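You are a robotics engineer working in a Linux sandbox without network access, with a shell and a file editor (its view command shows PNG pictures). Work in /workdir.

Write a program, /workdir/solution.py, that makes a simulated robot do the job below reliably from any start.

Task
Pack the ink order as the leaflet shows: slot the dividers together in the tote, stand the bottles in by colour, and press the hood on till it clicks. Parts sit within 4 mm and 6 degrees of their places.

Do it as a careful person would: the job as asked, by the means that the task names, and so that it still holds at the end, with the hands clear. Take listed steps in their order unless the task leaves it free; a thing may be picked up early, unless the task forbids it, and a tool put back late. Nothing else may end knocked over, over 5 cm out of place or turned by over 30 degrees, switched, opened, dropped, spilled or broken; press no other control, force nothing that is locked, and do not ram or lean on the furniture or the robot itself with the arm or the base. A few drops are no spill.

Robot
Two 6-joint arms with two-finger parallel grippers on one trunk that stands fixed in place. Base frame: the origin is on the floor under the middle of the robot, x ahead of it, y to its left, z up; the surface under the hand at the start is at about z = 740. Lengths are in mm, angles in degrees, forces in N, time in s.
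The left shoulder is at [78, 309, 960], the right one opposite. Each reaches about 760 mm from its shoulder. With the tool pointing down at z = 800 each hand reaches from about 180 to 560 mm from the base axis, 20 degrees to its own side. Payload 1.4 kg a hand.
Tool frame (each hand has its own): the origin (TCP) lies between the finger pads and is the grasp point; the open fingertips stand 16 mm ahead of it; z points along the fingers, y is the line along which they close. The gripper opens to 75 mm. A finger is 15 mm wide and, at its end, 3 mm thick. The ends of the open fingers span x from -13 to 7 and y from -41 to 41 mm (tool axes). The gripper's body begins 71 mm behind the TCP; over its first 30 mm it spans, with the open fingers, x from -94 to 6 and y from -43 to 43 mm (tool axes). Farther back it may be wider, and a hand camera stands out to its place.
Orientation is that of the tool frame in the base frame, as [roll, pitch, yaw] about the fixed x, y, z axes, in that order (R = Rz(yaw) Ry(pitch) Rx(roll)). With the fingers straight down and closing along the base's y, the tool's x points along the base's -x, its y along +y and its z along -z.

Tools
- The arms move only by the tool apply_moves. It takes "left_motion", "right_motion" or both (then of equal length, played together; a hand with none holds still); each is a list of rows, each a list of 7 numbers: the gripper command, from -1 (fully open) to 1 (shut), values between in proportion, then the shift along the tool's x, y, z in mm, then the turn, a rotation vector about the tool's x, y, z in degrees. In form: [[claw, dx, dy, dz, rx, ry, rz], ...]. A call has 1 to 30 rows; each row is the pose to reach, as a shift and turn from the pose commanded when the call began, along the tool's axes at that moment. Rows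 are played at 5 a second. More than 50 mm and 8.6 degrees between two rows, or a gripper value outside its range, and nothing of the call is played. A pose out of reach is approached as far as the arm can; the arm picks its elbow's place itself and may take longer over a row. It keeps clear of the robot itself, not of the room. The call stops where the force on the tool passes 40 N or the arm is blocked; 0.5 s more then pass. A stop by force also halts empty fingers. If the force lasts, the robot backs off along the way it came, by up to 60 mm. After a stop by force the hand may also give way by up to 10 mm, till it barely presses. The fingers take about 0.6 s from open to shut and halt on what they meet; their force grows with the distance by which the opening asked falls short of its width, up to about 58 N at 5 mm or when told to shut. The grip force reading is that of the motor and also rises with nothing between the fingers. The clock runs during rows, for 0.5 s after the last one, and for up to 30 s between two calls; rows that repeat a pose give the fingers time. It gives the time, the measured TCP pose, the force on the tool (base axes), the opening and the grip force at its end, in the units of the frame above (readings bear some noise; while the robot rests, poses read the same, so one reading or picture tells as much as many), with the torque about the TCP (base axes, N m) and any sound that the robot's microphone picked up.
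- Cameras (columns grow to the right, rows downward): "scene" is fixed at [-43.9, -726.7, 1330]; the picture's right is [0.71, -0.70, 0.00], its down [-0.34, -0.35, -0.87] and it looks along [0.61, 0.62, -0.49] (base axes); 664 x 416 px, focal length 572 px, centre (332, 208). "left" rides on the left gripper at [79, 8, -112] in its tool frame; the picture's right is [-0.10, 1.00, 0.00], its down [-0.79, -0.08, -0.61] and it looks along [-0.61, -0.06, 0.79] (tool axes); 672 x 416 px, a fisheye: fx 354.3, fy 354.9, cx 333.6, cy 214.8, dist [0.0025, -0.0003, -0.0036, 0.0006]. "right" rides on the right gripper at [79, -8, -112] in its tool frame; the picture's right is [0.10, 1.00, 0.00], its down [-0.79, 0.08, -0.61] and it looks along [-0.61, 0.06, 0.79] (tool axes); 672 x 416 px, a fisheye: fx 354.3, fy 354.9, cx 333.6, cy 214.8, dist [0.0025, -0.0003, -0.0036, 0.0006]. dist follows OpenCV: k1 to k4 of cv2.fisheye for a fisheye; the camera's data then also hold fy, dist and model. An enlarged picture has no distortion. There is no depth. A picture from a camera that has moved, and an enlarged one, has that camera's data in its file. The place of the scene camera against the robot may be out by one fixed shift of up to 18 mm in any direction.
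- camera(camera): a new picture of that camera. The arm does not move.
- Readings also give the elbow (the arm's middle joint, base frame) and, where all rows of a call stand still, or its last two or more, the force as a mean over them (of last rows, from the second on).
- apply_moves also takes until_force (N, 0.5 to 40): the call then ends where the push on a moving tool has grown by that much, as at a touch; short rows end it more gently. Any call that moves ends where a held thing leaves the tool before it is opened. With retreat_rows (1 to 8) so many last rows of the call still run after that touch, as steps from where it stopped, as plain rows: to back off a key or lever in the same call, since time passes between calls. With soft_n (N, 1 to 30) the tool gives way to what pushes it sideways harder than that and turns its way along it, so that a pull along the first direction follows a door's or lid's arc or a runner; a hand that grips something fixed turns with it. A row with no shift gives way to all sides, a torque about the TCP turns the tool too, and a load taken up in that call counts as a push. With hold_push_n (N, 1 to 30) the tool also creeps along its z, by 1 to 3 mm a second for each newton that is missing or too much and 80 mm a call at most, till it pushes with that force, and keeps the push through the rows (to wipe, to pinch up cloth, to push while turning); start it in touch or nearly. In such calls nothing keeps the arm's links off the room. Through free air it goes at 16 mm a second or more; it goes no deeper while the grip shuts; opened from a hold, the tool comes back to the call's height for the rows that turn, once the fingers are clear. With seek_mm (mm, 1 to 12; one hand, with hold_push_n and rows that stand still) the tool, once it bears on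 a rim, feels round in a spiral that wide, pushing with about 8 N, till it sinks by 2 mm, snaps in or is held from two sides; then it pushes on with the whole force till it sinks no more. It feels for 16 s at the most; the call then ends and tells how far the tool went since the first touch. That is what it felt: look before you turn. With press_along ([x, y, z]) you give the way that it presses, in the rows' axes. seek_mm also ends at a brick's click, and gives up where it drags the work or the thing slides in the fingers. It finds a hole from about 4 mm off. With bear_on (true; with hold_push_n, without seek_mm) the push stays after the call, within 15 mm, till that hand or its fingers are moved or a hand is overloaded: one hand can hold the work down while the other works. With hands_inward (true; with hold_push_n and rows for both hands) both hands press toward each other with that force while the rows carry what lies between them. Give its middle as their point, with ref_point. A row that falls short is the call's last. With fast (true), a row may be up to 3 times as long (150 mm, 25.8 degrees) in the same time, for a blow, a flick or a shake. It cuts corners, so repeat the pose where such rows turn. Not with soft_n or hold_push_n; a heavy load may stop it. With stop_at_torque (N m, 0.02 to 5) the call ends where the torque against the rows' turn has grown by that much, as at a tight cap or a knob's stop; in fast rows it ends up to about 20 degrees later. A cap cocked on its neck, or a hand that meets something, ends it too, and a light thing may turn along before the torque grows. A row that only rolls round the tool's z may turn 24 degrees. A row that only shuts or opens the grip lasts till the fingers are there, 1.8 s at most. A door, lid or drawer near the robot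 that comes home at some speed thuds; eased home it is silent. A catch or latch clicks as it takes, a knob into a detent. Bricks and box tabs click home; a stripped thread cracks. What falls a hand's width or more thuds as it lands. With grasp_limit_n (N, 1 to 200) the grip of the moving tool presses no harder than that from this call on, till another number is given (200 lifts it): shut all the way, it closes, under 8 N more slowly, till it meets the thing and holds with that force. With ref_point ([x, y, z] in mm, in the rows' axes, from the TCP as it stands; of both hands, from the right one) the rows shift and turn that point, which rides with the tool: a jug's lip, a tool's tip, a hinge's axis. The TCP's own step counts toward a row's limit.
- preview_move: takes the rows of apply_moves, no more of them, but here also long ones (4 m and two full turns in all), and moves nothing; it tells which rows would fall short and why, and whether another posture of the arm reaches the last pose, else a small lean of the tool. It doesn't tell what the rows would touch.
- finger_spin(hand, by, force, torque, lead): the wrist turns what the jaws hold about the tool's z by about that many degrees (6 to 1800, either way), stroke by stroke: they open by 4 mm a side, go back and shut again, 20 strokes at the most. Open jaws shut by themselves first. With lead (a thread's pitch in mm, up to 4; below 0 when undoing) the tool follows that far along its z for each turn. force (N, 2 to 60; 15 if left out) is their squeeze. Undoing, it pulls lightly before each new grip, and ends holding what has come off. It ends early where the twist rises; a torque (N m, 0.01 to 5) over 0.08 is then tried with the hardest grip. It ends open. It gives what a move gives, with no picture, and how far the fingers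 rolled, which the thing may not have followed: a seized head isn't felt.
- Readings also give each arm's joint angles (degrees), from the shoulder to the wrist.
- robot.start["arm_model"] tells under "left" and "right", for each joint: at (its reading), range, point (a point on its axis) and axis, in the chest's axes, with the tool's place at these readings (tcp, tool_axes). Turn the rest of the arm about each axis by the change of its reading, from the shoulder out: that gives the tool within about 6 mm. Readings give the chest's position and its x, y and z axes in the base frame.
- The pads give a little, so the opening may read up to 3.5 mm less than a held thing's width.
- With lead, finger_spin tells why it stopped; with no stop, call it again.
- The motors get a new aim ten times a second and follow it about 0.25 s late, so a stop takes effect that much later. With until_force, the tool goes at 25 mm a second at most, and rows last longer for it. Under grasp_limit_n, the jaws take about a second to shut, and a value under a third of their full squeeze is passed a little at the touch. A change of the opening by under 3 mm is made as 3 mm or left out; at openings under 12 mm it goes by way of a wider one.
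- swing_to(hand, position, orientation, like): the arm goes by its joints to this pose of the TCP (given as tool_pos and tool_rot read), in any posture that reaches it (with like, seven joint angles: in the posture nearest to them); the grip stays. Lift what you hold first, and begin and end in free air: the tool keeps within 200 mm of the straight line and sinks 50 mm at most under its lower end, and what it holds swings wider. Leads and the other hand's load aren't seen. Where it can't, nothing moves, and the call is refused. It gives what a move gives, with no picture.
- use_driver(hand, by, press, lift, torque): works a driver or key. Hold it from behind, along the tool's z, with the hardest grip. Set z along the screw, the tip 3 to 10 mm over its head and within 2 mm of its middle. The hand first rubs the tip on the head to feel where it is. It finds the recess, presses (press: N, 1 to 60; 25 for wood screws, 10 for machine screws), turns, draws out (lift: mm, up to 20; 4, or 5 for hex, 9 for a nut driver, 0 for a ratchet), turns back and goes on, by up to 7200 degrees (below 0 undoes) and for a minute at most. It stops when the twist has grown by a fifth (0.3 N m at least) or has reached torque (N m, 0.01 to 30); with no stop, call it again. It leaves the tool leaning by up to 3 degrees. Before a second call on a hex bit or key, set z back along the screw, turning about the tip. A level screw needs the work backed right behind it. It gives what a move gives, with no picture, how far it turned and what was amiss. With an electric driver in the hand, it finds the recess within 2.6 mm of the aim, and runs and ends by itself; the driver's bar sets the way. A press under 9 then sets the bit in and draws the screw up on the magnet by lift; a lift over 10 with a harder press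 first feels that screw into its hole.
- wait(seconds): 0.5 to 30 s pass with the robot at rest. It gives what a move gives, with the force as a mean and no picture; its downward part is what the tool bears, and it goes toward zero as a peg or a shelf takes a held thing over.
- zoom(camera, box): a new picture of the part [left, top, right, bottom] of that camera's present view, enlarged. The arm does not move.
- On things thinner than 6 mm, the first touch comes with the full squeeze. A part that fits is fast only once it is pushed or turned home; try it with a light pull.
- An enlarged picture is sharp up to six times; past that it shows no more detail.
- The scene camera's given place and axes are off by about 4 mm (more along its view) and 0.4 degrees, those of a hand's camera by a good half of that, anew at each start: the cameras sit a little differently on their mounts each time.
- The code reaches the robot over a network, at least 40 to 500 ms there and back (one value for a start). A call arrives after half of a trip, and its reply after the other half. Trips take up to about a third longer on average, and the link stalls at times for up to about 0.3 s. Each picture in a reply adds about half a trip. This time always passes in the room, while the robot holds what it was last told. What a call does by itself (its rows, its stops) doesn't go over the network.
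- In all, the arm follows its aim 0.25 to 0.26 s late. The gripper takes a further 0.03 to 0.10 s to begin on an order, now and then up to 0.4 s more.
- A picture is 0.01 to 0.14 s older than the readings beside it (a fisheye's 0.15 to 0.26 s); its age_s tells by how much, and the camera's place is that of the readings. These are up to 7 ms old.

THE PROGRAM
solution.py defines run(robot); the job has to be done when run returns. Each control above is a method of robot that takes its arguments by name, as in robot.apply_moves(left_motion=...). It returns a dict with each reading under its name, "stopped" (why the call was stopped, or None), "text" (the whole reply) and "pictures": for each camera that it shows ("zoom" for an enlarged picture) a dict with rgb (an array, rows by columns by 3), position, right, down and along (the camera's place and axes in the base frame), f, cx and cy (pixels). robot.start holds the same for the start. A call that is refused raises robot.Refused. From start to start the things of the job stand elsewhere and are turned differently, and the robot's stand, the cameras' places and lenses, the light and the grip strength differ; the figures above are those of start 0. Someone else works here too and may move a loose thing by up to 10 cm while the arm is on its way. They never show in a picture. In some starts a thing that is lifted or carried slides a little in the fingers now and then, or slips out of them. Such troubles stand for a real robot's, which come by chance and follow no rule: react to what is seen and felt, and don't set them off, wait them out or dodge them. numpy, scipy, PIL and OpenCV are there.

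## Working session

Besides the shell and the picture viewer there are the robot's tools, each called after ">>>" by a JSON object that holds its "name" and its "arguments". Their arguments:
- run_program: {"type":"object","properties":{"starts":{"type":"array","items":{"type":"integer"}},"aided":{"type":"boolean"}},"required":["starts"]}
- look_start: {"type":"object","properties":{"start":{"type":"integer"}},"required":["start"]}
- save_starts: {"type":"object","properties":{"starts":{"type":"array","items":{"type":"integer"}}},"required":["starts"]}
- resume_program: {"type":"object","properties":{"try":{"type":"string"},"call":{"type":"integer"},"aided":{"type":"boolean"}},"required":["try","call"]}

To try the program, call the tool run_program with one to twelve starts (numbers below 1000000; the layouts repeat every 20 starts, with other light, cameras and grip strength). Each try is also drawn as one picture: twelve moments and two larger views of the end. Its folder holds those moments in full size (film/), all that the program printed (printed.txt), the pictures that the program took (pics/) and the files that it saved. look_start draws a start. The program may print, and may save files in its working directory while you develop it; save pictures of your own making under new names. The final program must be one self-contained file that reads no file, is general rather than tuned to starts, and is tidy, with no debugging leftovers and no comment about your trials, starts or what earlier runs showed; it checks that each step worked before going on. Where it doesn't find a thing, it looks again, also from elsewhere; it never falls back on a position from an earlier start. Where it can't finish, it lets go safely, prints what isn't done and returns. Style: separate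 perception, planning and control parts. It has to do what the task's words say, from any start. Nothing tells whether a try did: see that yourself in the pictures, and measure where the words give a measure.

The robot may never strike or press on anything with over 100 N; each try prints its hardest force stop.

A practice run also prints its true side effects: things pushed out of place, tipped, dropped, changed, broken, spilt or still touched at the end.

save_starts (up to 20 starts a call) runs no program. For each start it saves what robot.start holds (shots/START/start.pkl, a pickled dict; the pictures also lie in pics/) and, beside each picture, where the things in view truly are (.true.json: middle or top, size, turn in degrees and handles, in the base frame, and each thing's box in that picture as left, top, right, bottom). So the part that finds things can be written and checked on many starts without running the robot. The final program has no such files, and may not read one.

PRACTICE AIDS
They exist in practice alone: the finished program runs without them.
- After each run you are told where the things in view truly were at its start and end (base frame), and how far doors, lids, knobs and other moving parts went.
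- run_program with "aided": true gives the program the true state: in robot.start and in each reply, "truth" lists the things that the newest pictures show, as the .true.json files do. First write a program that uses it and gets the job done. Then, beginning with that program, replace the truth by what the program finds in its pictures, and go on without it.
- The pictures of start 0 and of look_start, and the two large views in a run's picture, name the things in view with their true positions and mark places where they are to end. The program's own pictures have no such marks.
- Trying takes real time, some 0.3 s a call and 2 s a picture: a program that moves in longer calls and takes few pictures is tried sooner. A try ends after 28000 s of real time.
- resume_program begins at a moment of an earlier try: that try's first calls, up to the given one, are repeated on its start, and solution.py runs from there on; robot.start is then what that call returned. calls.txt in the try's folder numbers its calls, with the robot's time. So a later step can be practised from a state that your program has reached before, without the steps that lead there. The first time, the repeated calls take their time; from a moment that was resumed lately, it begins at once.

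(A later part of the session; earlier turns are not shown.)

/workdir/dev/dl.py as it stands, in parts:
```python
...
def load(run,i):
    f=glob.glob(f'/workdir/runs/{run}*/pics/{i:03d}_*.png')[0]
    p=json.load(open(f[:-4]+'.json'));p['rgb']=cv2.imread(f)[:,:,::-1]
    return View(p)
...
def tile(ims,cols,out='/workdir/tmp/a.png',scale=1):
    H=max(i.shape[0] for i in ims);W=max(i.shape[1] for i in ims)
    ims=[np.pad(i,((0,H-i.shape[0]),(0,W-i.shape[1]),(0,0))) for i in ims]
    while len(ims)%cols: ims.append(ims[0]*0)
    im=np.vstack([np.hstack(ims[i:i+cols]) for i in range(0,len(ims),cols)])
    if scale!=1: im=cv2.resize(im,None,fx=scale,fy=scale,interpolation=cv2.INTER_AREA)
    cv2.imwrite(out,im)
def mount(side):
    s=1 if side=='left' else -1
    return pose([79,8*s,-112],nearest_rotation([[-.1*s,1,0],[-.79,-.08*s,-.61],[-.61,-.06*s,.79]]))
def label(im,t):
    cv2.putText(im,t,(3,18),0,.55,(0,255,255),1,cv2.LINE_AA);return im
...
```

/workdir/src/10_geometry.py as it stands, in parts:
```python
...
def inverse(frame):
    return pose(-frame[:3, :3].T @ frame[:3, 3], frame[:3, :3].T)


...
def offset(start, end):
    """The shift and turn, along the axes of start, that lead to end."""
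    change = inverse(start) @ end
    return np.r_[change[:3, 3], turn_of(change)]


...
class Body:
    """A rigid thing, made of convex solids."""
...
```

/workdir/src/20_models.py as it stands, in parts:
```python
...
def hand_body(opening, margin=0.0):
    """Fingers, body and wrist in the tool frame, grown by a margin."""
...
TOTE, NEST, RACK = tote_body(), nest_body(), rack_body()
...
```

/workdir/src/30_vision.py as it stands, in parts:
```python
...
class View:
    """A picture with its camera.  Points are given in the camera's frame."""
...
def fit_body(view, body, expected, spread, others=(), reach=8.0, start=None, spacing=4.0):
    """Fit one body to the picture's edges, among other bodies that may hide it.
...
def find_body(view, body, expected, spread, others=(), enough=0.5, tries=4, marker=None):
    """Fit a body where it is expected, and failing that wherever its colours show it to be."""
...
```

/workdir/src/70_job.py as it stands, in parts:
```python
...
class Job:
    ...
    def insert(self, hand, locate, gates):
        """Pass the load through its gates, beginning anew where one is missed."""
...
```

```bash
cd /workdir; sed -n '/^hood\|^ink\|hood left/,$p' runs/019_start9/log.txt | grep -v "^   step\|look" | cut -c1-200 | head -150
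```

```text
hood left g0 lean65 cost45 from[521 415] to[538 -17 789] tilt0
    play left c21 t52 n27 dq[1.65 -15.75 66.69 -94.80 -13.54 -3.37] lag[0.24 -0.74 0.15 -0.34 -0.19 -0.35] b110 z153.0 F[1 0 0] w36.0 
      fit hood s0.49 n306 d[14.3 -4.0 -4.3 0.2 0.3 -1.6] 0.5s
    play left c23 t55 n6 dq[0.60 3.74 -2.57 -0.87 -0.33 -0.18] lag[0.33 0.72 -0.81 -0.21 -0.34 -0.73] b108 z142.9 F[-0 -1 1] w36.0 
      fit hood s0.53 n292 d[-8.6 -2.6 -1.7 -1.4 0.1 -0.1] 0.0s
  steer True left[1.3 1.0 -4.9 0.7 -0.3 -0.8]
    play left c25 t58 n8 dq[-1.05 11.00 3.58 -14.03 -1.63 0.21] lag[-0.12 0.60 0.46 -0.60 -0.17 0.45] b111 z79.0 F[1 -0 1] w36.0 
      fit hood s0.51 n134 d[-2.4 11.0 9.2 -0.0 -2.2 0.4] 0.1s
    play left c27 t59 n4 dq[-2.13 -1.35 0.12 1.21 -2.20 -0.63] lag[-0.22 -0.96 -0.21 0.44 -0.30 -0.13] b111 z86.1 F[0 -1 -1] w36.0 
      fit hood s0.51 n169 d[-2.0 -12.9 -5.8 0.2 1.3 -1.0] 0.2s
    play left c29 t61 n4 dq[2.07 0.13 -0.25 1.06 0.71 0.02] lag[0.35 -0.12 0.16 0.28 0.42 -0.01] b111 z83.0 F[-1 1 0] w36.0 
      fit hood s0.61 n162 d[-7.3 2.7 -0.3 -0.0 0.4 0.7] 0.0s
    play left c31 t64 n8 dq[-1.13 -0.09 3.17 -5.09 0.58 0.57] lag[-0.29 0.10 0.61 -0.71 0.28 0.36] b114 z82.4 F[1 0 0] w36.0 
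      fit hood s0.60 n157 d[-13.1 1.2 -1.0 -0.1 -0.6 0.5] 0.0s
  steer False left[7.1 -0.6 -11.8 -0.3 -0.4 -0.2]
    play left c33 t65 n2 dq[-0.10 0.10 -0.02 -0.17 -0.01 -0.04] lag[-0.26 0.07 0.50 -0.45 0.20 0.40] b115 z82.4 F[1 -0 0] w15.6 
    play left c34 t69 n13 dq[0.17 -20.12 -7.36 30.68 0.30 -0.17] lag[-0.13 -1.33 -1.33 -1.47 -0.29 0.21] b107 z186.9 F[0 0 -4] w15.6 
    play right c36 t73 n17 dq[-31.35 19.33 -39.40 55.38 5.36 -0.82] lag[-0.38 0.37 -0.54 0.39 0.34 -0.28] b78 z247.4 F[-1 -0 -1] w75.0 
    play left c37 t80 n30 dq[41.98 41.86 -74.35 55.92 -38.00 -39.48] lag[0.24 0.33 -0.42 -1.04 -1.67 -0.29] b33 z207.3 F[1 1 -2] w15.6 
      fit tote s0.31 n456 d[4.1 -37.1 3.7 -0.6 -2.3 -0.7] 1.3s
    play right c39 t86 n18 dq[28.92 -21.88 30.93 -44.05 -8.55 -2.10] lag[0.58 -0.67 0.36 -0.51 -0.07 -0.12] b109 z250.4 F[0 -0 -0] w75.0 
      fit tote s0.54 n1332 d[0.0 -0.2 0.1 -0.1 -0.1 -0.1] 0.1s
      fit hood s0.49 n321 d[11.5 -1.2 -6.5 1.6 0.4 0.5] 0.3s
  hood [7.8 -1.1 64.4 1.3 1.9 1.2]
    play right c41 t90 n14 dq[29.66 7.37 19.17 -29.19 42.63 35.65] lag[0.44 0.41 0.17 -0.18 0.58 0.70] b128 z167.2 F[1 -0 0] w75.0 
      fit tote s0.63 n1102 d[-0.6 -3.4 -1.7 0.0 0.6 -0.5] 0.1s
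      fit hood s0.60 n130 d[-0.1 -5.6 2.8 -0.1 0.8 0.3] 0.0s
  hood [7.9 -6.7 67.1 1.2 2.7 1.5]
    play right c43 t96 n24 dq[-56.80 17.44 -46.64 50.25 -76.60 -80.19] lag[-0.38 0.69 -1.01 0.88 -0.82 -0.45] b81 z256.9 F[-2 0 0] w75.0 
      fit tote s0.50 n922 d[3.0 -2.2 1.0 -0.1 -0.9 0.0] 0.1s
      fit hood s0.57 n357 d[6.6 0.2 -0.3 -1.2 0.1 0.2] 0.0s
  hood [14.4 -6.4 66.5 -0.0 2.7 1.7]
    play right c45 t101 n20 dq[10.39 -13.85 52.77 -66.29 10.09 31.16] lag[0.10 -0.35 0.34 -0.74 0.28 0.48] b134 z151.4 F[0 0 -0] w75.0 
      fit tote s0.62 n1213 d[-3.7 2.3 0.7 -0.0 0.1 0.4] 0.1s
      fit hood s0.54 n140 d[3.2 -5.9 -4.2 -0.2 -0.3 -0.8] 0.0s
  hood [17.6 -12.1 62.1 -0.2 2.4 0.9]
    play right c47 t105 n14 dq[17.46 -11.20 -20.80 40.64 24.50 13.57] lag[0.51 -0.48 -0.81 0.97 0.74 0.65] b113 z230.8 F[0 -0 -1] w75.0 
      fit tote s0.56 n1386 d[1.9 -0.6 -1.3 0.1 -0.0 -0.1] 0.1s
      fit hood s0.45 n272 d[-6.3 2.0 0.8 -0.1 0.0 0.3] 0.4s
  hood [11.3 -10.1 63.2 -0.3 2.4 1.2]
    play left c49 t108 n5 dq[-2.67 3.08 3.06 -3.32 -3.29 -3.32] lag[-0.16 -0.15 0.68 -2.24 -1.74 -0.23] b36 z170.4 F[-1 0 -2] w15.6 
      fit tote s0.51 n1384 d[0.1 -0.0 -0.0 0.0 -0.0 0.0] 0.1s
      fit hood s0.47 n342 d[1.9 2.2 3.9 1.2 -0.8 -0.4] 0.4s
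  hood [-2.6 1.0 30.2 0.3 0.1 0.1]
  gate[0 0 0] land[-4.2 -3.6 17.5 -1.4 0.7 0.1]
    play left c51 t110 n3 dq[0.12 1.63 0.35 -1.65 -0.21 0.05] lag[-0.07 0.25 -0.48 -1.49 -1.94 -0.01] b36 z155.4 F[0 0 -3] w15.6 
      fit tote s0.46 n1373 d[0.1 0.0 0.1 0.0 -0.0 0.0] 0.1s
      fit hood s0.52 n366 d[-0.9 -5.0 2.4 -0.5 0.6 0.8] 0.1s
  hood [-1.4 -3.6 17.8 -0.5 0.6 0.6]
  gate[0 0 0] land[-1.9 -5.0 5.1 -1.0 0.8 0.6]
    play left c53 t112 n3 dq[0.02 -0.00 0.01 -1.15 -0.55 -0.92] lag[0.02 -0.49 -0.14 -1.45 -1.69 -0.10] b36 z158.0 F[1 0 -1] w15.6 
      fit tote s0.47 n1376 d[0.0 0.0 -0.1 -0.0 -0.0 -0.0] 0.1s
      fit hood s0.52 n365 d[0.6 -0.2 0.5 -0.0 -0.1 0.0] 0.0s
  hood [2.5 1.8 20.5 1.2 -0.3 -0.0]
  gate[0 0 0] land[1.7 -0.2 7.8 0.4 0.0 -0.1]
    play left c55 t114 n3 dq[0.05 0.34 0.46 -0.70 -0.31 0.62] lag[-0.01 1.52 -0.59 -0.42 -1.00 -0.53] b36 z153.6 F[-2 0 2] w15.6 
      fit tote s0.45 n1375 d[0.3 -0.2 -0.2 -0.0 -0.0 -0.0] 0.1s
      fit hood s0.52 n365 d[0.1 -0.3 0.5 -0.2 -0.1 -0.1] 0.0s
  hood [3.8 -0.9 16.8 0.3 -0.6 -0.1]
  gate[0 0 0] land[3.4 -2.0 4.1 -0.1 -0.4 -0.1]
    play left c57 t115 n2 dq[-0.50 0.34 -0.63 0.66 -0.12 0.20] lag[-0.30 -0.83 0.50 -1.77 -1.19 -0.11] b36 z153.3 F[1 0 -2] w15.6 
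      fit tote s0.45 n1379 d[0.2 0.1 -0.1 0.0 -0.0 0.0] 0.1s
      fit hood s0.52 n369 d[0.5 -1.1 -1.1 0.1 0.1 -0.1] 0.0s
  hood [0.2 -0.5 15.6 -0.2 -0.4 0.2]
  gate[0 0 0] land[-0.0 -1.3 2.9 -0.5 -0.3 0.2]
    play left c59 t117 n3 dq[0.08 0.28 -0.28 -0.04 -0.20 0.35] lag[-0.06 1.07 0.15 -1.08 -1.11 -0.26] b36 z152.6 F[0 -0 2] w15.6 
      fit tote s0.46 n1376 d[0.0 -0.1 -0.1 -0.0 -0.0 0.0] 0.1s
      fit hood s0.52 n370 d[-0.7 0.9 0.5 0.1 -0.0 0.1] 0.0s
  hood [1.0 -0.4 15.5 -0.4 -0.6 0.3]
  gate[0 0 0] land[0.7 -1.2 2.8 -0.7 -0.5 0.3]
    play left c61 t119 n3 dq[-0.01 0.21 -0.04 -0.47 -0.38 0.63] lag[0.02 1.90 -0.09 -0.65 -0.94 -0.54] b36 z152.2 F[-0 1 2] w15.6 
      fit tote s0.46 n1378 d[0.2 0.1 -0.0 0.0 -0.0 0.0] 0.1s
      fit hood s0.51 n370 d[1.9 -1.8 1.2 -0.3 0.1 0.0] 0.2s
  hood [4.4 -2.7 16.5 -1.1 -0.9 0.4]
  gate[0 0 0] land[4.0 -3.8 3.8 -1.5 -0.8 0.4]
    play left c63 t121 n4 dq[-0.06 -0.58 0.68 0.33 0.19 -1.20] lag[0.07 -1.36 -0.81 0.01 -0.14 -1.09] b36 z153.1 F[2 -1 -2] w15.6 
      fit tote s0.45 n1381 d[0.1 0.2 0.0 0.0 -0.0 0.0] 0.1s
      fit hood s0.52 n365 d[-0.3 0.8 -0.9 -0.0 0.2 -0.0] 0.0s
  hood [1.9 -1.9 16.1 -0.4 -0.5 -0.0]
  gate[0 0 0] land[1.6 -2.8 3.4 -0.7 -0.3 -0.0]
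    play left c65 t123 n2 dq[0.11 0.20 -0.44 0.46 0.10 -0.43] lag[-0.10 -1.93 0.31 -1.41 0.34 -0.61] b36 z152.9 F[-1 0 -1] w15.6 
      fit tote s0.46 n1380 d[0.1 0.0 -0.1 0.0 -0.0 0.0] 0.1s
      fit hood s0.55 n368 d[-1.9 1.8 -0.1 0.2 0.2 0.5] 0.0s
  hood [0.6 0.2 15.7 0.0 -0.1 0.2]
  gate[0 0 0] land[0.3 -0.7 3.0 -0.3 -0.0 0.2]
    play left c67 t125 n3 dq[-0.00 0.53 -0.91 0.44 -0.09 0.26] lag[0.02 0.83 0.78 -1.39 -1.22 -0.50] b35 z152.6 F[-2 -0 2] w15.6 
      fit tote s0.46 n1382 d[0.2 0.1 -0.1 0.0 -0.0 0.0] 0.1s
      fit hood s0.55 n368 d[0.1 -0.4 0.0 0.1 -0.0 -0.1] 0.0s
  hood [1.3 0.3 15.6 -0.2 -0.2 0.2]
  gate[0 0 0] land[1.1 -0.5 2.9 -0.5 -0.1 0.2]
    play left c69 t127 n3 dq[-0.03 0.22 -0.31 -0.11 -0.10 0.37] lag[0.04 1.12 0.18 -0.84 -1.22 -0.61] b35 z152.6 F[-2 1 2] w15.6 
      fit tote s0.46 n1381 d[0.1 -0.0 0.0 0.0 -0.0 0.0] 0.1s
      fit hood s0.51 n366 d[-1.7 0.8 -0.6 0.1 -0.0 0.1] 0.0s
  hood [0.2 1.6 15.1 -0.3 -0.3 0.4]
  gate[0 0 0] land[-0.0 0.9 2.4 -0.5 -0.2 0.4]
    play left c71 t128 n3 dq[-0.09 1.18 -1.91 0.86 -0.93 0.28] lag[0.10 0.94 1.78 -1.81 -0.38 -0.52] b33 z152.7 F[5 0 4] w15.6 
      fit tote s0.46 n1375 d[0.3 -0.1 -0.1 0.0 -0.0 -0.0] 0.1s
      fit hood s0.49 n367 d[-0.9 -1.0 -0.1 -0.4 -0.1 -0.4] 0.4s
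  hood [1.8 0.9 15.3 -1.3 -1.1 -0.3]
  gate[0 0 0] land[1.5 0.2 2.6 -1.5 -1.0 -0.3]
    play left c73 t131 n3 dq[0.37 -0.20 0.12 0.12 0.43 -0.74] lag[0.63 -1.95 -0.25 0.57 0.04 -1.06] b33 z153.0 F[2 0 -2] w15.6 
      fit tote s0.46 n1382 d[-0.2 0.1 0.1 0.0 -0.0 0.0] 0.1s
      fit hood s0.51 n367 d[-0.0 -1.9 0.1 -0.3 0.2 -0.1] 0.0s
  hood [3.5 -1.0 15.4 -0.8 -0.5 -0.9]
  gate[0 0 0] land[3.3 -1.8 2.7 -1.1 -0.4 -0.9]
    play left c75 t132 n3 dq[-0.02 0.30 -0.53 0.42 -0.05 -0.21] lag[0.17 0.93 0.40 -1.37 -0.81 -0.17] b32 z152.7 F[-1 0 2] w15.6 
      fit tote s0.46 n1377 d[0.3 0.0 -0.1 0.0 -0.0 0.0] 0.1s
      fit hood s0.50 n367 d[2.7 -1.7 0.9 0.0 0.0 -0.2] 0.0s
  hood [6.2 -2.4 16.1 -0.8 -0.5 -1.1]
  gate[0 0 0] land[5.9 -3.3 3.4 -1.1 -0.4 -1.1]
    play left c77 t134 n3 dq[-0.04 0.59 -0.96 0.53 -0.27 0.17] lag[0.20 1.45 0.83 -1.49 -0.60 -0.54] b31 z152.3 F[1 1 3] w15.6 
      fit tote s0.45 n1377 d[0.1 0.0 -0.1 0.0 -0.0 0.0] 1.4s
      fit hood s0.51 n370 d[-0.8 0.4 -0.4 0.1 0.2 -0.0] 0.1s
  hood [6.0 -2.0 15.4 -1.1 -0.5 -1.2]
  gate[0 0 0] land[5.8 -2.7 2.7 -1.4 -0.4 -1.2]
    play left c79 t137 n3 dq[-0.00 0.47 -0.84 0.56 -0.12 0.00] lag[0.16 0.75 0.71 -1.51 -0.75 -0.38] b30 z152.0 F[1 0 2] w15.6 
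      fit tote s0.44 n1376 d[0.2 0.1 -0.1 0.0 -0.0 0.0] 1.6s
      fit hood s0.48 n368 d[-4.1 6.6 -2.1 0.4 0.4 -1.0] 0.4s
  hood [2.4 4.8 12.9 -0.9 -0.1 -2.2]
  gate[0 0 0] land[2.4 4.7 0.2 -0.9 -0.1 -2.2]
    play left c81 t141 n3 dq[-0.06 -0.83 1.50 -1.01 -0.03 -0.07] lag[0.22 -1.46 -1.63 0.06 -0.83 -0.30] b32 z152.9 F[0 0 -2] w15.6 
      fit tote s0.43 n1380 d[0.1 0.2 -0.1 0.0 -0.0 0.0] 1.6s
      fit hood s0.52 n365 d[-2.0 1.3 -1.2 -0.0 0.3 0.6] 0.0s
  hood [-0.2 6.0 12.5 -0.6 0.1 -1.6]
  gate[0 0 0] land[-0.2 6.0 -0.2 -0.5 0.1 -1.6]
    play left c83 t144 n3 dq[0.02 -0.17 0.25 -0.09 -0.09 -0.14] lag[0.14 -2.16 -0.38 -0.87 -0.78 -0.24] b32 z153.3 F[1 -0 -3] w15.6 
      fit tote s0.44 n1384 d[0.2 0.2 -0.1 0.0 -0.0 0.0] 1.5s
      fit hood s0.51 n364 d[3.6 -6.6 2.2 -0.5 -0.5 0.7] 0.4s
  hood [3.5 -1.1 15.2 -0.9 -0.5 -1.1]
  gate[0 0 0] land[3.2 -1.8 2.5 -1.2 -0.4 -1.1]
    play left c85 t148 n3 dq[0.05 -0.30 -0.01 0.07 0.89 0.04] lag[0.10 -2.47 -0.13 -1.03 -0.14 0.22] b32 z154.6 F[2 -0 -3] w15.6 
      fit tote s0.45 n1385 d[0.1 0.1 0.0 0.0 -0.0 0.0] 0.2s
      fit hood s0.52 n367 d[-0.4 0.6 0.0 0.1 -0.0 0.1] 0.0s
  hood [1.4 1.5 16.3 -0.4 0.1 -0.6]
  gate[0 0 0] land[1.1 0.6 3.6 -0.8 0.2 -0.6]
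    play left c87 t150 n3 dq[0.01 0.44 -0.28 -0.33 -0.43 0.08] lag[0.15 0.74 0.15 -0.62 -0.34 -0.45] b32 z153.1 F[-1 0 0] w15.6 
      fit tote s0.46 n1383 d[0.3 0.2 -0.2 0.0 -0.0 0.0] 0.1s
      fit hood s0.52 n368 d[-0.6 1.7 -0.2 0.4 0.1 0.1] 0.0s
  hood [2.7 3.7 14.7 -0.1 -0.2 -0.7]
  gate[0 0 0] land[2.5 3.2 2.0 -0.3 -0.1 -0.7]
    play left c89 t152 n3 dq[0.00 0.07 -0.48 0.83 0.06 -0.20] lag[0.16 -2.36 0.35 -0.32 0.04 -0.17] b31 z153.9 F[0 -0 -3] w15.6 
      fit tote s0.46 n1379 d[0.1 0.1 -0.1 0.0 -0.0 0.0] 0.2s
      fit hood s0.51 n366 d[0.0 -1.5 -0.2 -0.3 -0.0 -0.1] 0.0s
  hood [2.0 1.3 15.3 -0.5 -0.0 -0.8]
  gate[0 0 0] land[1.7 0.6 2.6 -0.8 0.1 -0.8]
    play left c91 t154 n3 dq[0.07 -0.02 0.37 -0.92 0.02 0.19] lag[0.09 1.10 -0.51 0.01 -0.79 -0.56] b32 z153.2 F[-2 1 2] w15.6 
      fit tote s0.45 n1382 d[0.1 0.0 -0.0 0.0 -0.0 0.0] 0.2s
      fit hood s0.51 n368 d[2.5 -1.1 1.8 0.0 -0.2 -0.2] 0.3s
  hood [5.9 1.7 16.3 -0.2 -0.4 -1.1]
  gate[0 0 0] land[5.5 0.7 3.6 -0.5 -0.3 -1.1]
```

View /workdir/runs/019_start9/film.png

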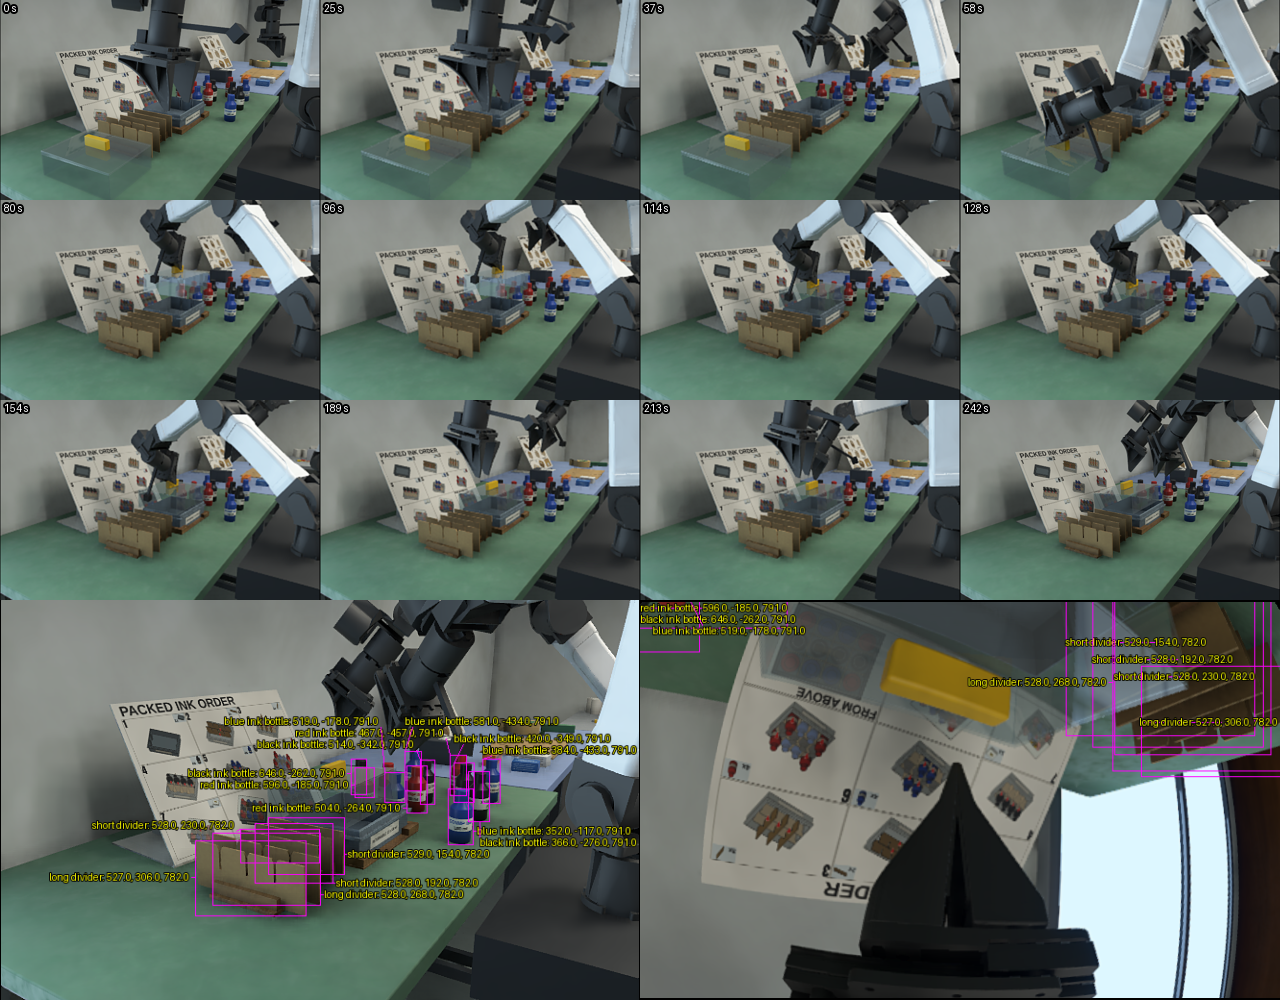

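```bash
cd /workdir; sed -n '/  enter /,$p' runs/019_start9/log.txt | grep -v "^   step\|look\|fit tote" | cut -c1-220 | head -120; grep -c . runs/019_start9/log.txt; grep -n "look" runs/019_start9/log.txt | tail -3
```

```text
  enter False
    play left c99 t163 n4 dq[-0.17 0.09 0.12 -0.21 -0.18 -0.33] lag[0.33 0.37 1.41 -2.48 -0.11 -0.06] b33 z152.9 F[-2 1 0] w15.6 
      fit hood s0.51 n365 d[2.6 -1.5 1.6 -0.1 -0.1 -0.0] 0.0s
  hood [4.0 -0.0 16.4 -0.3 -0.3 -1.1]
    play left c101 t165 n2 dq[0.13 0.24 -0.34 0.17 0.03 -0.31] lag[0.19 0.12 1.73 -2.62 -0.14 0.25] b33 z152.2 F[-1 0 1] w35.6 
    play left c102 t167 n6 dq[0.08 2.49 -16.26 14.52 0.00 -0.71] lag[0.07 -3.10 5.13 -3.70 -0.29 0.32] b16 z201.7 F[5 -0 1] w35.6 
      fit hood s0.50 n393 d[4.4 -0.6 -4.2 -3.0 -1.1 -1.0] 0.4s
  hood [8.4 -0.8 12.2 -3.3 -1.3 -2.1]
    play left c105 t177 n34 dq[-27.16 -51.98 54.60 18.80 59.31 45.98] lag[-0.36 -0.67 0.51 0.34 0.33 0.39] b71 z253.8 F[2 -0 1] w35.6 
      fit hood s0.52 n391 d[2.3 -3.3 1.0 -0.5 -0.1 -0.1] 0.0s
  hood [10.6 -4.1 13.4 -3.8 -1.5 -2.2]
    play right c107 t183 n14 dq[28.63 7.72 14.97 -24.23 41.78 35.60] lag[0.32 0.25 0.49 -0.27 0.47 0.73] b127 z168.5 F[-0 -1 0] w75.0 
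      fit hood s0.53 n198 d[-6.2 -0.6 -4.0 -2.1 0.2 1.4] 0.0s
  hood [4.4 -4.7 9.2 -6.0 -1.1 -0.8]
    play right c109 t189 n24 dq[-56.78 16.20 -44.96 48.94 -76.60 -80.72] lag[-0.45 0.64 -0.73 0.46 -0.82 -0.54] b82 z258.1 F[-1 1 -0] w75.0 
      fit hood s0.53 n428 d[-3.5 10.3 -1.1 0.5 1.8 1.0] 0.1s
  hood [1.1 5.5 7.0 -5.5 0.7 0.2]
    play right c111 t196 n20 dq[10.76 -12.73 52.27 -66.48 10.32 31.49] lag[0.22 -0.91 0.39 -0.19 0.39 0.45] b134 z149.7 F[1 0 -0] w75.0 
      fit hood s0.56 n218 d[1.0 0.7 -0.6 0.6 -0.9 0.7] 0.0s
  hood [2.1 6.1 6.3 -4.9 -0.2 0.9]
    play right c113 t202 n28 dq[17.13 34.59 -96.06 95.08 34.10 24.77] lag[0.33 0.69 -0.67 0.57 0.46 0.45] b38 z279.9 F[-2 -0 -2] w75.0 
      fit hood s0.52 n408 d[0.6 -2.1 3.5 0.0 -0.1 -1.6] 0.0s
  hood [2.7 4.4 9.9 -4.8 -0.4 -0.7]
    play right c115 t207 n12 dq[8.00 11.19 6.29 -29.75 2.30 2.45] lag[0.37 1.34 -0.61 -0.31 0.56 0.32] b45 z188.0 F[-1 0 -0] w0.0 
    play right c118 t213 n4 dq[-0.02 1.99 0.68 -1.75 -0.49 -0.01] lag[-0.00 1.03 -0.88 0.16 -0.27 0.04] b45 z167.5 F[-4 -1 -1] w0.0 
  steer True left[-0.9 -1.0 -0.3 0.5 -1.3 -0.2]
    play left c120 t219 n17 dq[35.80 -15.46 37.12 -55.84 -3.63 2.90] lag[0.40 -0.65 0.67 -0.83 0.11 0.56] b108 z204.8 F[1 -1 0] w35.6 
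    play right c121 t220 n2 dq[0.14 -1.20 4.22 -4.16 0.46 -0.34] lag[0.27 -0.74 -0.03 -0.02 0.78 -0.17] b49 z160.1 F[2 2 0] w0.0 
PRESS 0 [1.5 0.8 1.5 -0.3 0.2 -0.2] t: 220.4 | left_tool_pos: [385.1, 118.2, 942.2] | left_tool_ [2.4 1.7 0.3] [-0.01 0.03 -0.01]
      fit hood s0.50 n341 d[-4.6 1.6 -2.4 0.8 0.2 0.7] 0.0s
  hood [-1.8 5.8 7.4 -4.0 -0.2 -0.0]
    play right c123 t222 n2 dq[0.21 -0.16 0.89 -1.80 0.69 0.30] lag[0.32 0.08 0.34 0.45 0.07 0.33] b50 z159.3 F[0 0 1] w0.0 
PRESS 6 [-1.3 -0.8 4.3 0.4 -1.0 0.2] t: 222.4 | left_tool_pos: [385.0, 118.2, 942.1] | left_tool_ [0.0 0.4 0.9] [0.05 -0.04 0.01]
      fit hood s0.48 n337 d[-2.5 0.0 0.9 -0.2 0.2 0.8] 0.4s
  hood [-4.3 5.9 8.3 -4.3 0.1 0.7]
    play right c125 t224 n2 dq[-0.19 -0.09 0.80 -1.73 -0.32 -0.44] lag[0.16 1.18 0.62 0.94 -0.57 -0.03] b51 z158.2 F[2 0 4] w0.0 
PRESS 12 [-3.7 -1.6 7.1 0.1 -1.9 -0.0] t: 224.4 | left_tool_pos: [384.9, 118.2, 942.1] | left_tool_ [1.6 0.3 4.2] [-0.02 -0.03 -0.04]
      fit hood s0.48 n330 d[-2.2 0.1 0.9 -0.4 0.2 0.0] 0.4s
  hood [-6.5 6.0 9.1 -4.7 0.3 0.8]
    play right c127 t226 n2 dq[0.17 -0.19 0.48 -0.49 0.07 0.21] lag[0.34 1.56 1.17 0.53 -0.55 0.56] b51 z157.9 F[0 -0 6] w0.0 
PRESS 18 [-3.5 -0.1 7.3 0.0 -2.1 0.0] t: 226.4 | left_tool_pos: [384.7, 118.1, 942.0] | left_tool_ [0.1 -0.1 6.3] [-0.03 0.00 0.00]
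      fit hood s0.48 n330 d[-0.3 -0.5 0.1 -0.0 0.0 0.0] 0.4s
  hood [-6.9 5.6 9.3 -4.8 0.3 0.8]
    play right c129 t228 n2 dq[-0.17 -0.06 0.24 -0.28 -0.03 -0.06] lag[0.20 1.86 1.90 -0.72 -0.60 0.47] b52 z157.5 F[-1 -1 6] w0.0 
PRESS 24 [-3.5 -1.6 7.8 0.1 -2.2 0.1] t: 228.4 | left_tool_pos: [384.6, 118.1, 941.6] | left_tool_ [-0.9 -1.0 6.3] [-0.05 -0.06 0.03]
      fit hood s0.51 n323 d[-4.0 -2.5 2.2 0.6 0.6 0.9] 0.1s
  hood [-10.8 3.2 11.8 -4.1 0.9 1.7]
    play right c131 t230 n2 dq[0.19 -0.06 0.74 -1.77 0.37 0.11] lag[0.32 2.17 2.09 -0.14 -0.97 0.51] b52 z156.8 F[-1 -0 8] w0.0 
PRESS 30 [-6.1 -0.5 10.3 0.2 -3.4 0.1] t: 230.1 | left_tool_pos: [384.5, 118.1, 941.6] | left_tool_ [-1.0 -0.5 8.5] [-0.02 -0.01 -0.02]
      fit hood s0.54 n320 d[0.3 2.7 -0.0 -0.4 0.1 0.4] 0.0s
  hood [-10.6 5.9 11.5 -4.5 1.0 2.1]
    play right c133 t232 n2 dq[-0.14 -0.31 0.74 -0.73 -0.11 -0.05] lag[0.11 2.77 2.23 -0.57 -0.86 0.27] b53 z156.5 F[-2 -1 11] w0.0 
PRESS 36 [-6.0 -1.6 10.6 0.2 -3.6 0.2] t: 231.8 | left_tool_pos: [384.5, 118.1, 941.5] | left_tool_ [-2.0 -0.8 11.4] [-0.01 -0.03 0.01]
      fit hood s0.54 n319 d[0.2 0.0 -0.0 -0.0 -0.0 -0.0] 0.0s
  hood [-10.4 5.9 11.5 -4.5 1.0 2.1]
    play right c135 t233 n2 dq[0.11 -0.14 0.96 -1.81 0.16 -0.03] lag[0.32 3.23 2.09 0.10 -1.03 0.44] b54 z155.3 F[-0 -2 7] w0.0 
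PRESS 42 [-7.8 -0.7 13.1 0.2 -4.7 0.2] t: 233.4 | left_tool_pos: [384.4, 118.1, 941.5] | left_tool_ [-0.4 -2.2 6.9] [-0.02 -0.02 0.01]
      fit hood s0.54 n321 d[0.7 3.5 -0.1 -0.2 -0.1 -0.2] 0.0s
  hood [-9.8 9.4 11.1 -4.7 0.9 1.9]
    play right c137 t235 n2 dq[-0.05 0.06 0.08 -0.24 0.04 0.04] lag[0.11 3.51 2.80 -0.79 -1.07 0.49] b54 z154.7 F[-4 -2 13] w0.0 
PRESS 48 [-7.9 -1.2 13.9 0.3 -4.8 0.2] t: 235.0 | left_tool_pos: [384.3, 118.0, 941.4] | left_tool_ [-3.6 -1.8 13.4] [-0.01 -0.07 -0.03]
      fit hood s0.54 n323 d[0.0 0.0 -0.0 -0.0 0.0 0.0] 0.0s
  hood [-9.8 9.5 11.0 -4.8 0.9 1.9]
    play right c139 t237 n2 dq[-0.08 -0.27 1.58 -2.91 0.10 -0.06] lag[0.29 4.15 1.96 1.00 -1.17 0.44] b56 z153.2 F[-1 -3 8] w0.0 
PRESS 54 [-10.8 -1.9 17.6 0.3 -6.3 0.4] t: 236.6 | left_tool_pos: [384.2, 118.0, 941.4] | left_tool_ [-1.3 -3.1 8.2] [0.00 -0.03 -0.01]
      fit hood s0.52 n315 d[2.2 7.5 -1.0 -0.4 -0.3 -0.5] 0.0s
  hood [-7.9 17.0 9.3 -5.2 0.5 1.4]
    play right c141 t238 n2 dq[0.02 -0.12 0.41 -0.50 -0.01 0.08] lag[0.46 4.67 2.25 1.36 -1.15 0.52] b56 z152.7 F[-4 -3 13] w0.0 
PRESS 60 [-10.6 -1.6 18.0 0.2 -6.5 0.4] t: 238.2 | left_tool_pos: [384.2, 118.0, 941.4] | left_tool_ [-3.5 -3.0 13.1] [0.05 -0.08 0.00]
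      fit hood s0.56 n317 d[1.4 2.6 -0.8 0.1 -0.4 -1.2] 0.0s
  hood [-6.5 19.6 8.3 -5.0 0.1 0.2]
    play right c143 t241 n7 dq[-0.01 -0.78 -9.47 10.67 0.30 -0.07] lag[0.00 -0.90 -0.80 0.70 -0.28 0.12] b47 z199.2 F[-1 -1 -2] w0.0 
      fit hood s0.55 n339 d[0.9 1.3 -0.6 -0.1 -0.1 -0.2] 0.0s
  hood [-5.6 20.8 7.6 -5.1 -0.0 0.1]
432
418:    look left pic67 f743
424:    look left pic68 f743
429:    look left pic69 f746
```

```bash
cd /workdir; cat > tmp/h1.py <<'E'
import sys;sys.path.insert(0,'/workdir/dev')
from dl import *
def shots(run):
    out=[]
    for t,s,d,cam,hood,tote,hand in pickle.load(open(f'/workdir/runs/{run}/sh.pkl','rb')):
        v=View.__new__(View);v.__dict__.update(d);out.append((t,s,v,cam,hood,tote,hand))
    return out
def raw(v):
    im=v.rgb[:,:,::-1];return np.ascontiguousarray(np.clip(255*(im/np.percentile(im,98))**0.8,0,255).astype(np.uint8))
if __name__=='__main__':
    S=shots('019_start9');print([(i,s[0]) for i,s in enumerate(S) if i==0 or S[i-1][0]!=s[0]])
    tile([label(raw(S[int(i)][2]),i) for i in sys.argv[1:]],2)
E
python tmp/h1.py 2 3 4 5
```

```text
[(0, 'lift'), (1, 'over'), (2, 'high'), (7, 'hover'), (8, 'enter'), (32, 'down'), (33, 'free'), (35, 'rest'), (39, 'press'), (51, 'end')]
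```

View /workdir/tmp/a.png

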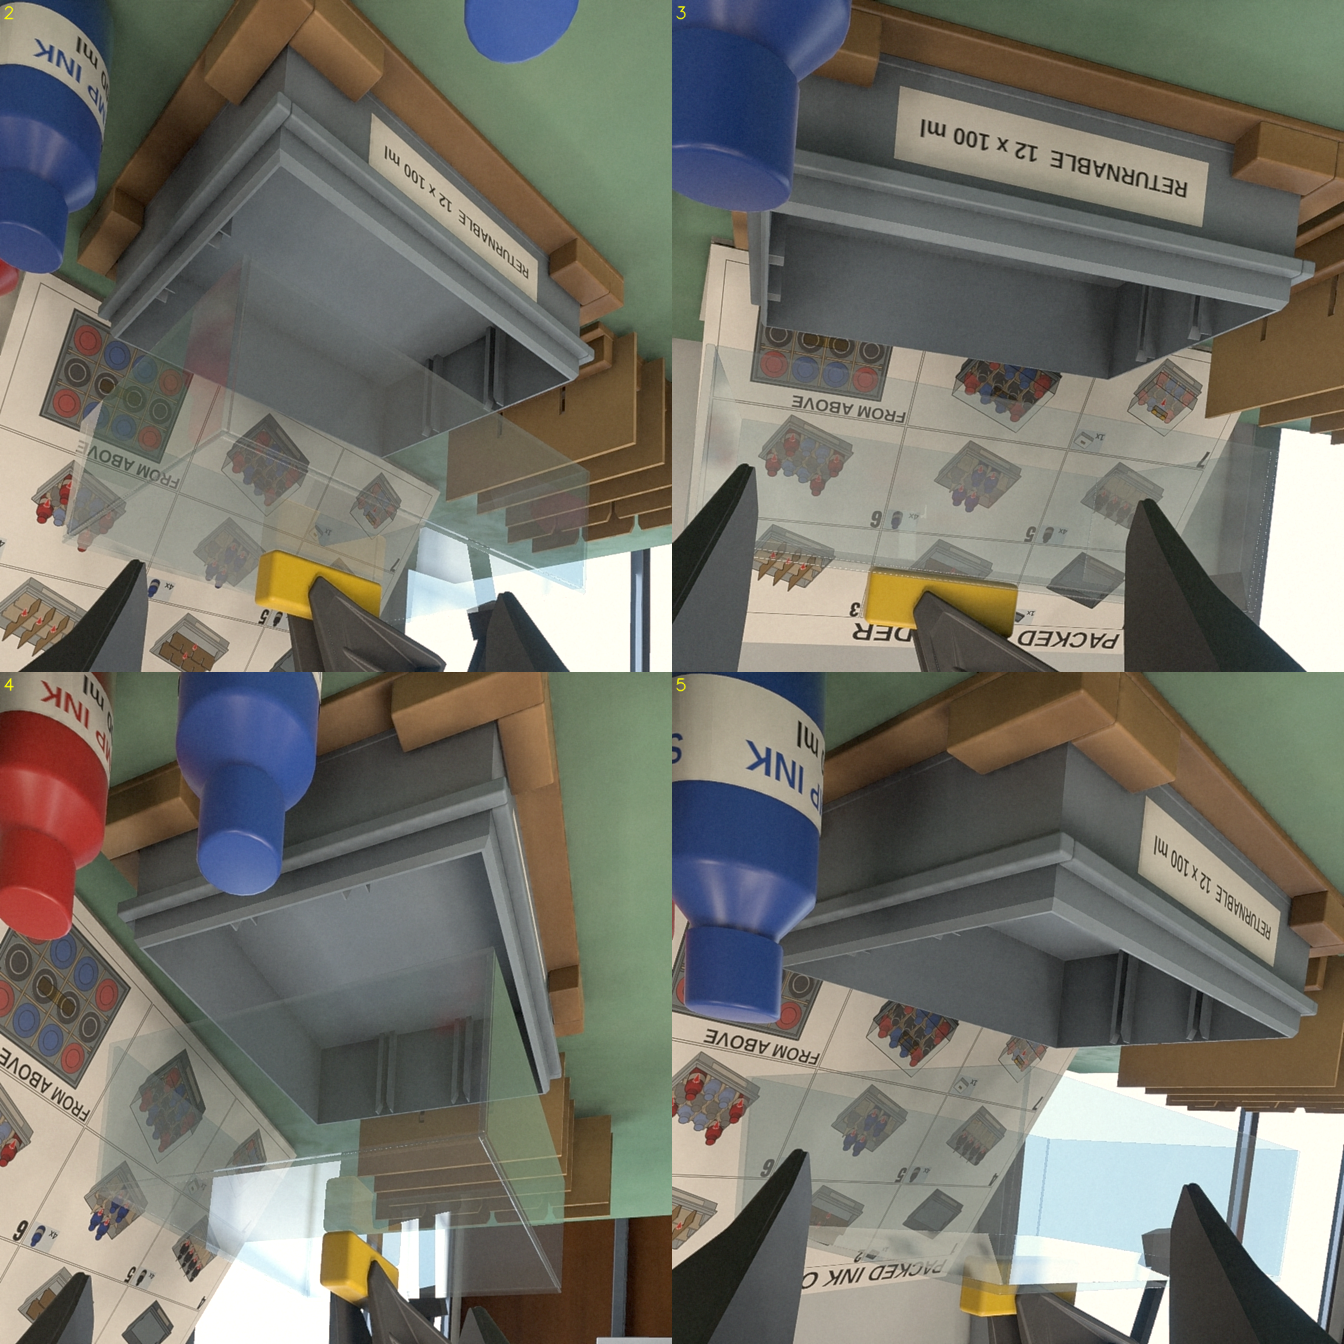

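```bash
cd /workdir; sed -n '70,140p' dev/dl.py; cat > tmp/h2.py <<'E'
from h1 import *
S=shots('019_start9')
# camera pose in the tote frame for each shot
def cams(S,idx):
    out={}
    for i in idx:
        t,s,v,cam,hood,tote,hand=S[i];e=inverse(cam)@tote
        oth=[(hand_body(75,3),inverse(mount(s))),(hand_body(15,4),inverse(cam)@hand)]
        f=find_body(v,Body(TOTE.solids+NEST.solids),e,[5,5,5,1,1,1],oth,0.45);f=fit_body(v,TOTE,e,[5,5,5,1,1,1],oth+[(NEST,f.frame)],3.0,f.frame)
        out[i]=inverse(f.frame);print(i,round(f.support,2),f.points,offset(e,f.frame))
    return out
if __name__=='__main__':
    C=cams(S,[2,3,4,5,6,7,34,35,36,37,38]);pickle.dump(C,open('tmp/hc.pkl','wb'))
    tile([label(raw(S[i][2]),i) for i in (34,36,37,38)],2)
E
cd /workdir; PYTHONPATH=tmp python tmp/h2.py
```

```text
    rng=np.random.default_rng(seed)
    fs=[fit_body(view,body,T,spread,oth,reach,start=nudge(T,rng.normal(size=6)*np.array(spread)*(.7 if i else 0))) for i in range(n)]
    return max(fs,key=lambda f:f.support*min(1,f.points/max(g.points for g in fs)*1.3))
def survey(s):
    """views and replies of the survey: list of (side, view, reply, commanded)"""
    d=glob.glob(f'/workdir/runs/00[78]_start{s}')[0]
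    fs=sorted(glob.glob(d+'/pics/*_zoom.png'));log=pickle.load(open(d+'/log.pkl','rb'));out=[];last={}
    for side,G,r in log:
        if side+'_tool_pos' in r: last[side]=r
        else:
            f=fs.pop(0);p=json.load(open(f[:-4]+'.json'));p['rgb']=cv2.imread(f)[:,:,::-1]
            out.append((side,View(p),last[side],G))
    return out
def start_of(s): return pickle.load(open(f'/workdir/shots/{s}/start.pkl','rb'))
def bgr(v): return np.ascontiguousarray(v.rgb[:,:,::-1]).astype(np.uint8)
def rp(r,side): return pose(r[side+'_tool_pos'],Rotation.from_euler('xyz',r[side+'_tool_rot'],degrees=True).as_matrix())
def plot(series,w=900,h=170,marks=True):
    """series: list of panels; a panel is (title,[(x,y),...])"""
    ims=[];cols=[(0,0,220),(0,150,0),(220,0,0),(0,150,200),(180,0,180),(90,90,90)]
    for title,cs in series:
        im=np.full((h,w,3),255,np.uint8);X=np.concatenate([np.asarray(c[0],float) for c in cs]);Y=np.concatenate([np.asarray(c[1],float) for c in cs])
        f=lambda x,y:np.c_[45+(np.asarray(x)-X.min())/(np.ptp(X)+1e-9)*(w-55),h-14-(np.asarray(y)-Y.min())/(np.ptp(Y)+1e-9)*(h-28)].astype(np.int32)
        for y in np.linspace(Y.min(),Y.max(),5):
            p=f([X.min(),X.max()],[y,y]);cv2.line(im,tuple(p[0]),tuple(p[1]),(225,225,225));cv2.putText(im,'%.2f'%y,(0,p[0,1]+4),0,.38,(0,0,0))
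        for c,col in zip(cs,cols*9):
            p=f(*c[:2])
            if len(c)<3: cv2.polylines(im,[p],False,col,1,cv2.LINE_AA)
            if marks:
                for q in p: cv2.circle(im,tuple(q),2,col,-1)
        cv2.putText(im,f'{title}  x {X.min():.1f}..{X.max():.1f}',(50,11),0,.42,(0,0,0));ims.append(im)
    return np.vstack(ims)Traceback (most recent call last):
  File "/workdir/tmp/h2.py", line 1, in <module>
    from h1 import *
  File "/workdir/tmp/h1.py", line 2, in <module>
    from dl import *
  File "/workdir/dev/dl.py", line 3, in <module>
    exec(compile(open(_f).read(),_f,'exec'),globals())
    ~~~~^^^^^^^^^^^^^^^^^^^^^^^^^^^^^^^^^^^^^^^^^^^^^^
  File "/workdir/src/10_geometry.py", line 4, in <module>
    import cv2
ModuleNotFoundError: No module named 'cv2'
```

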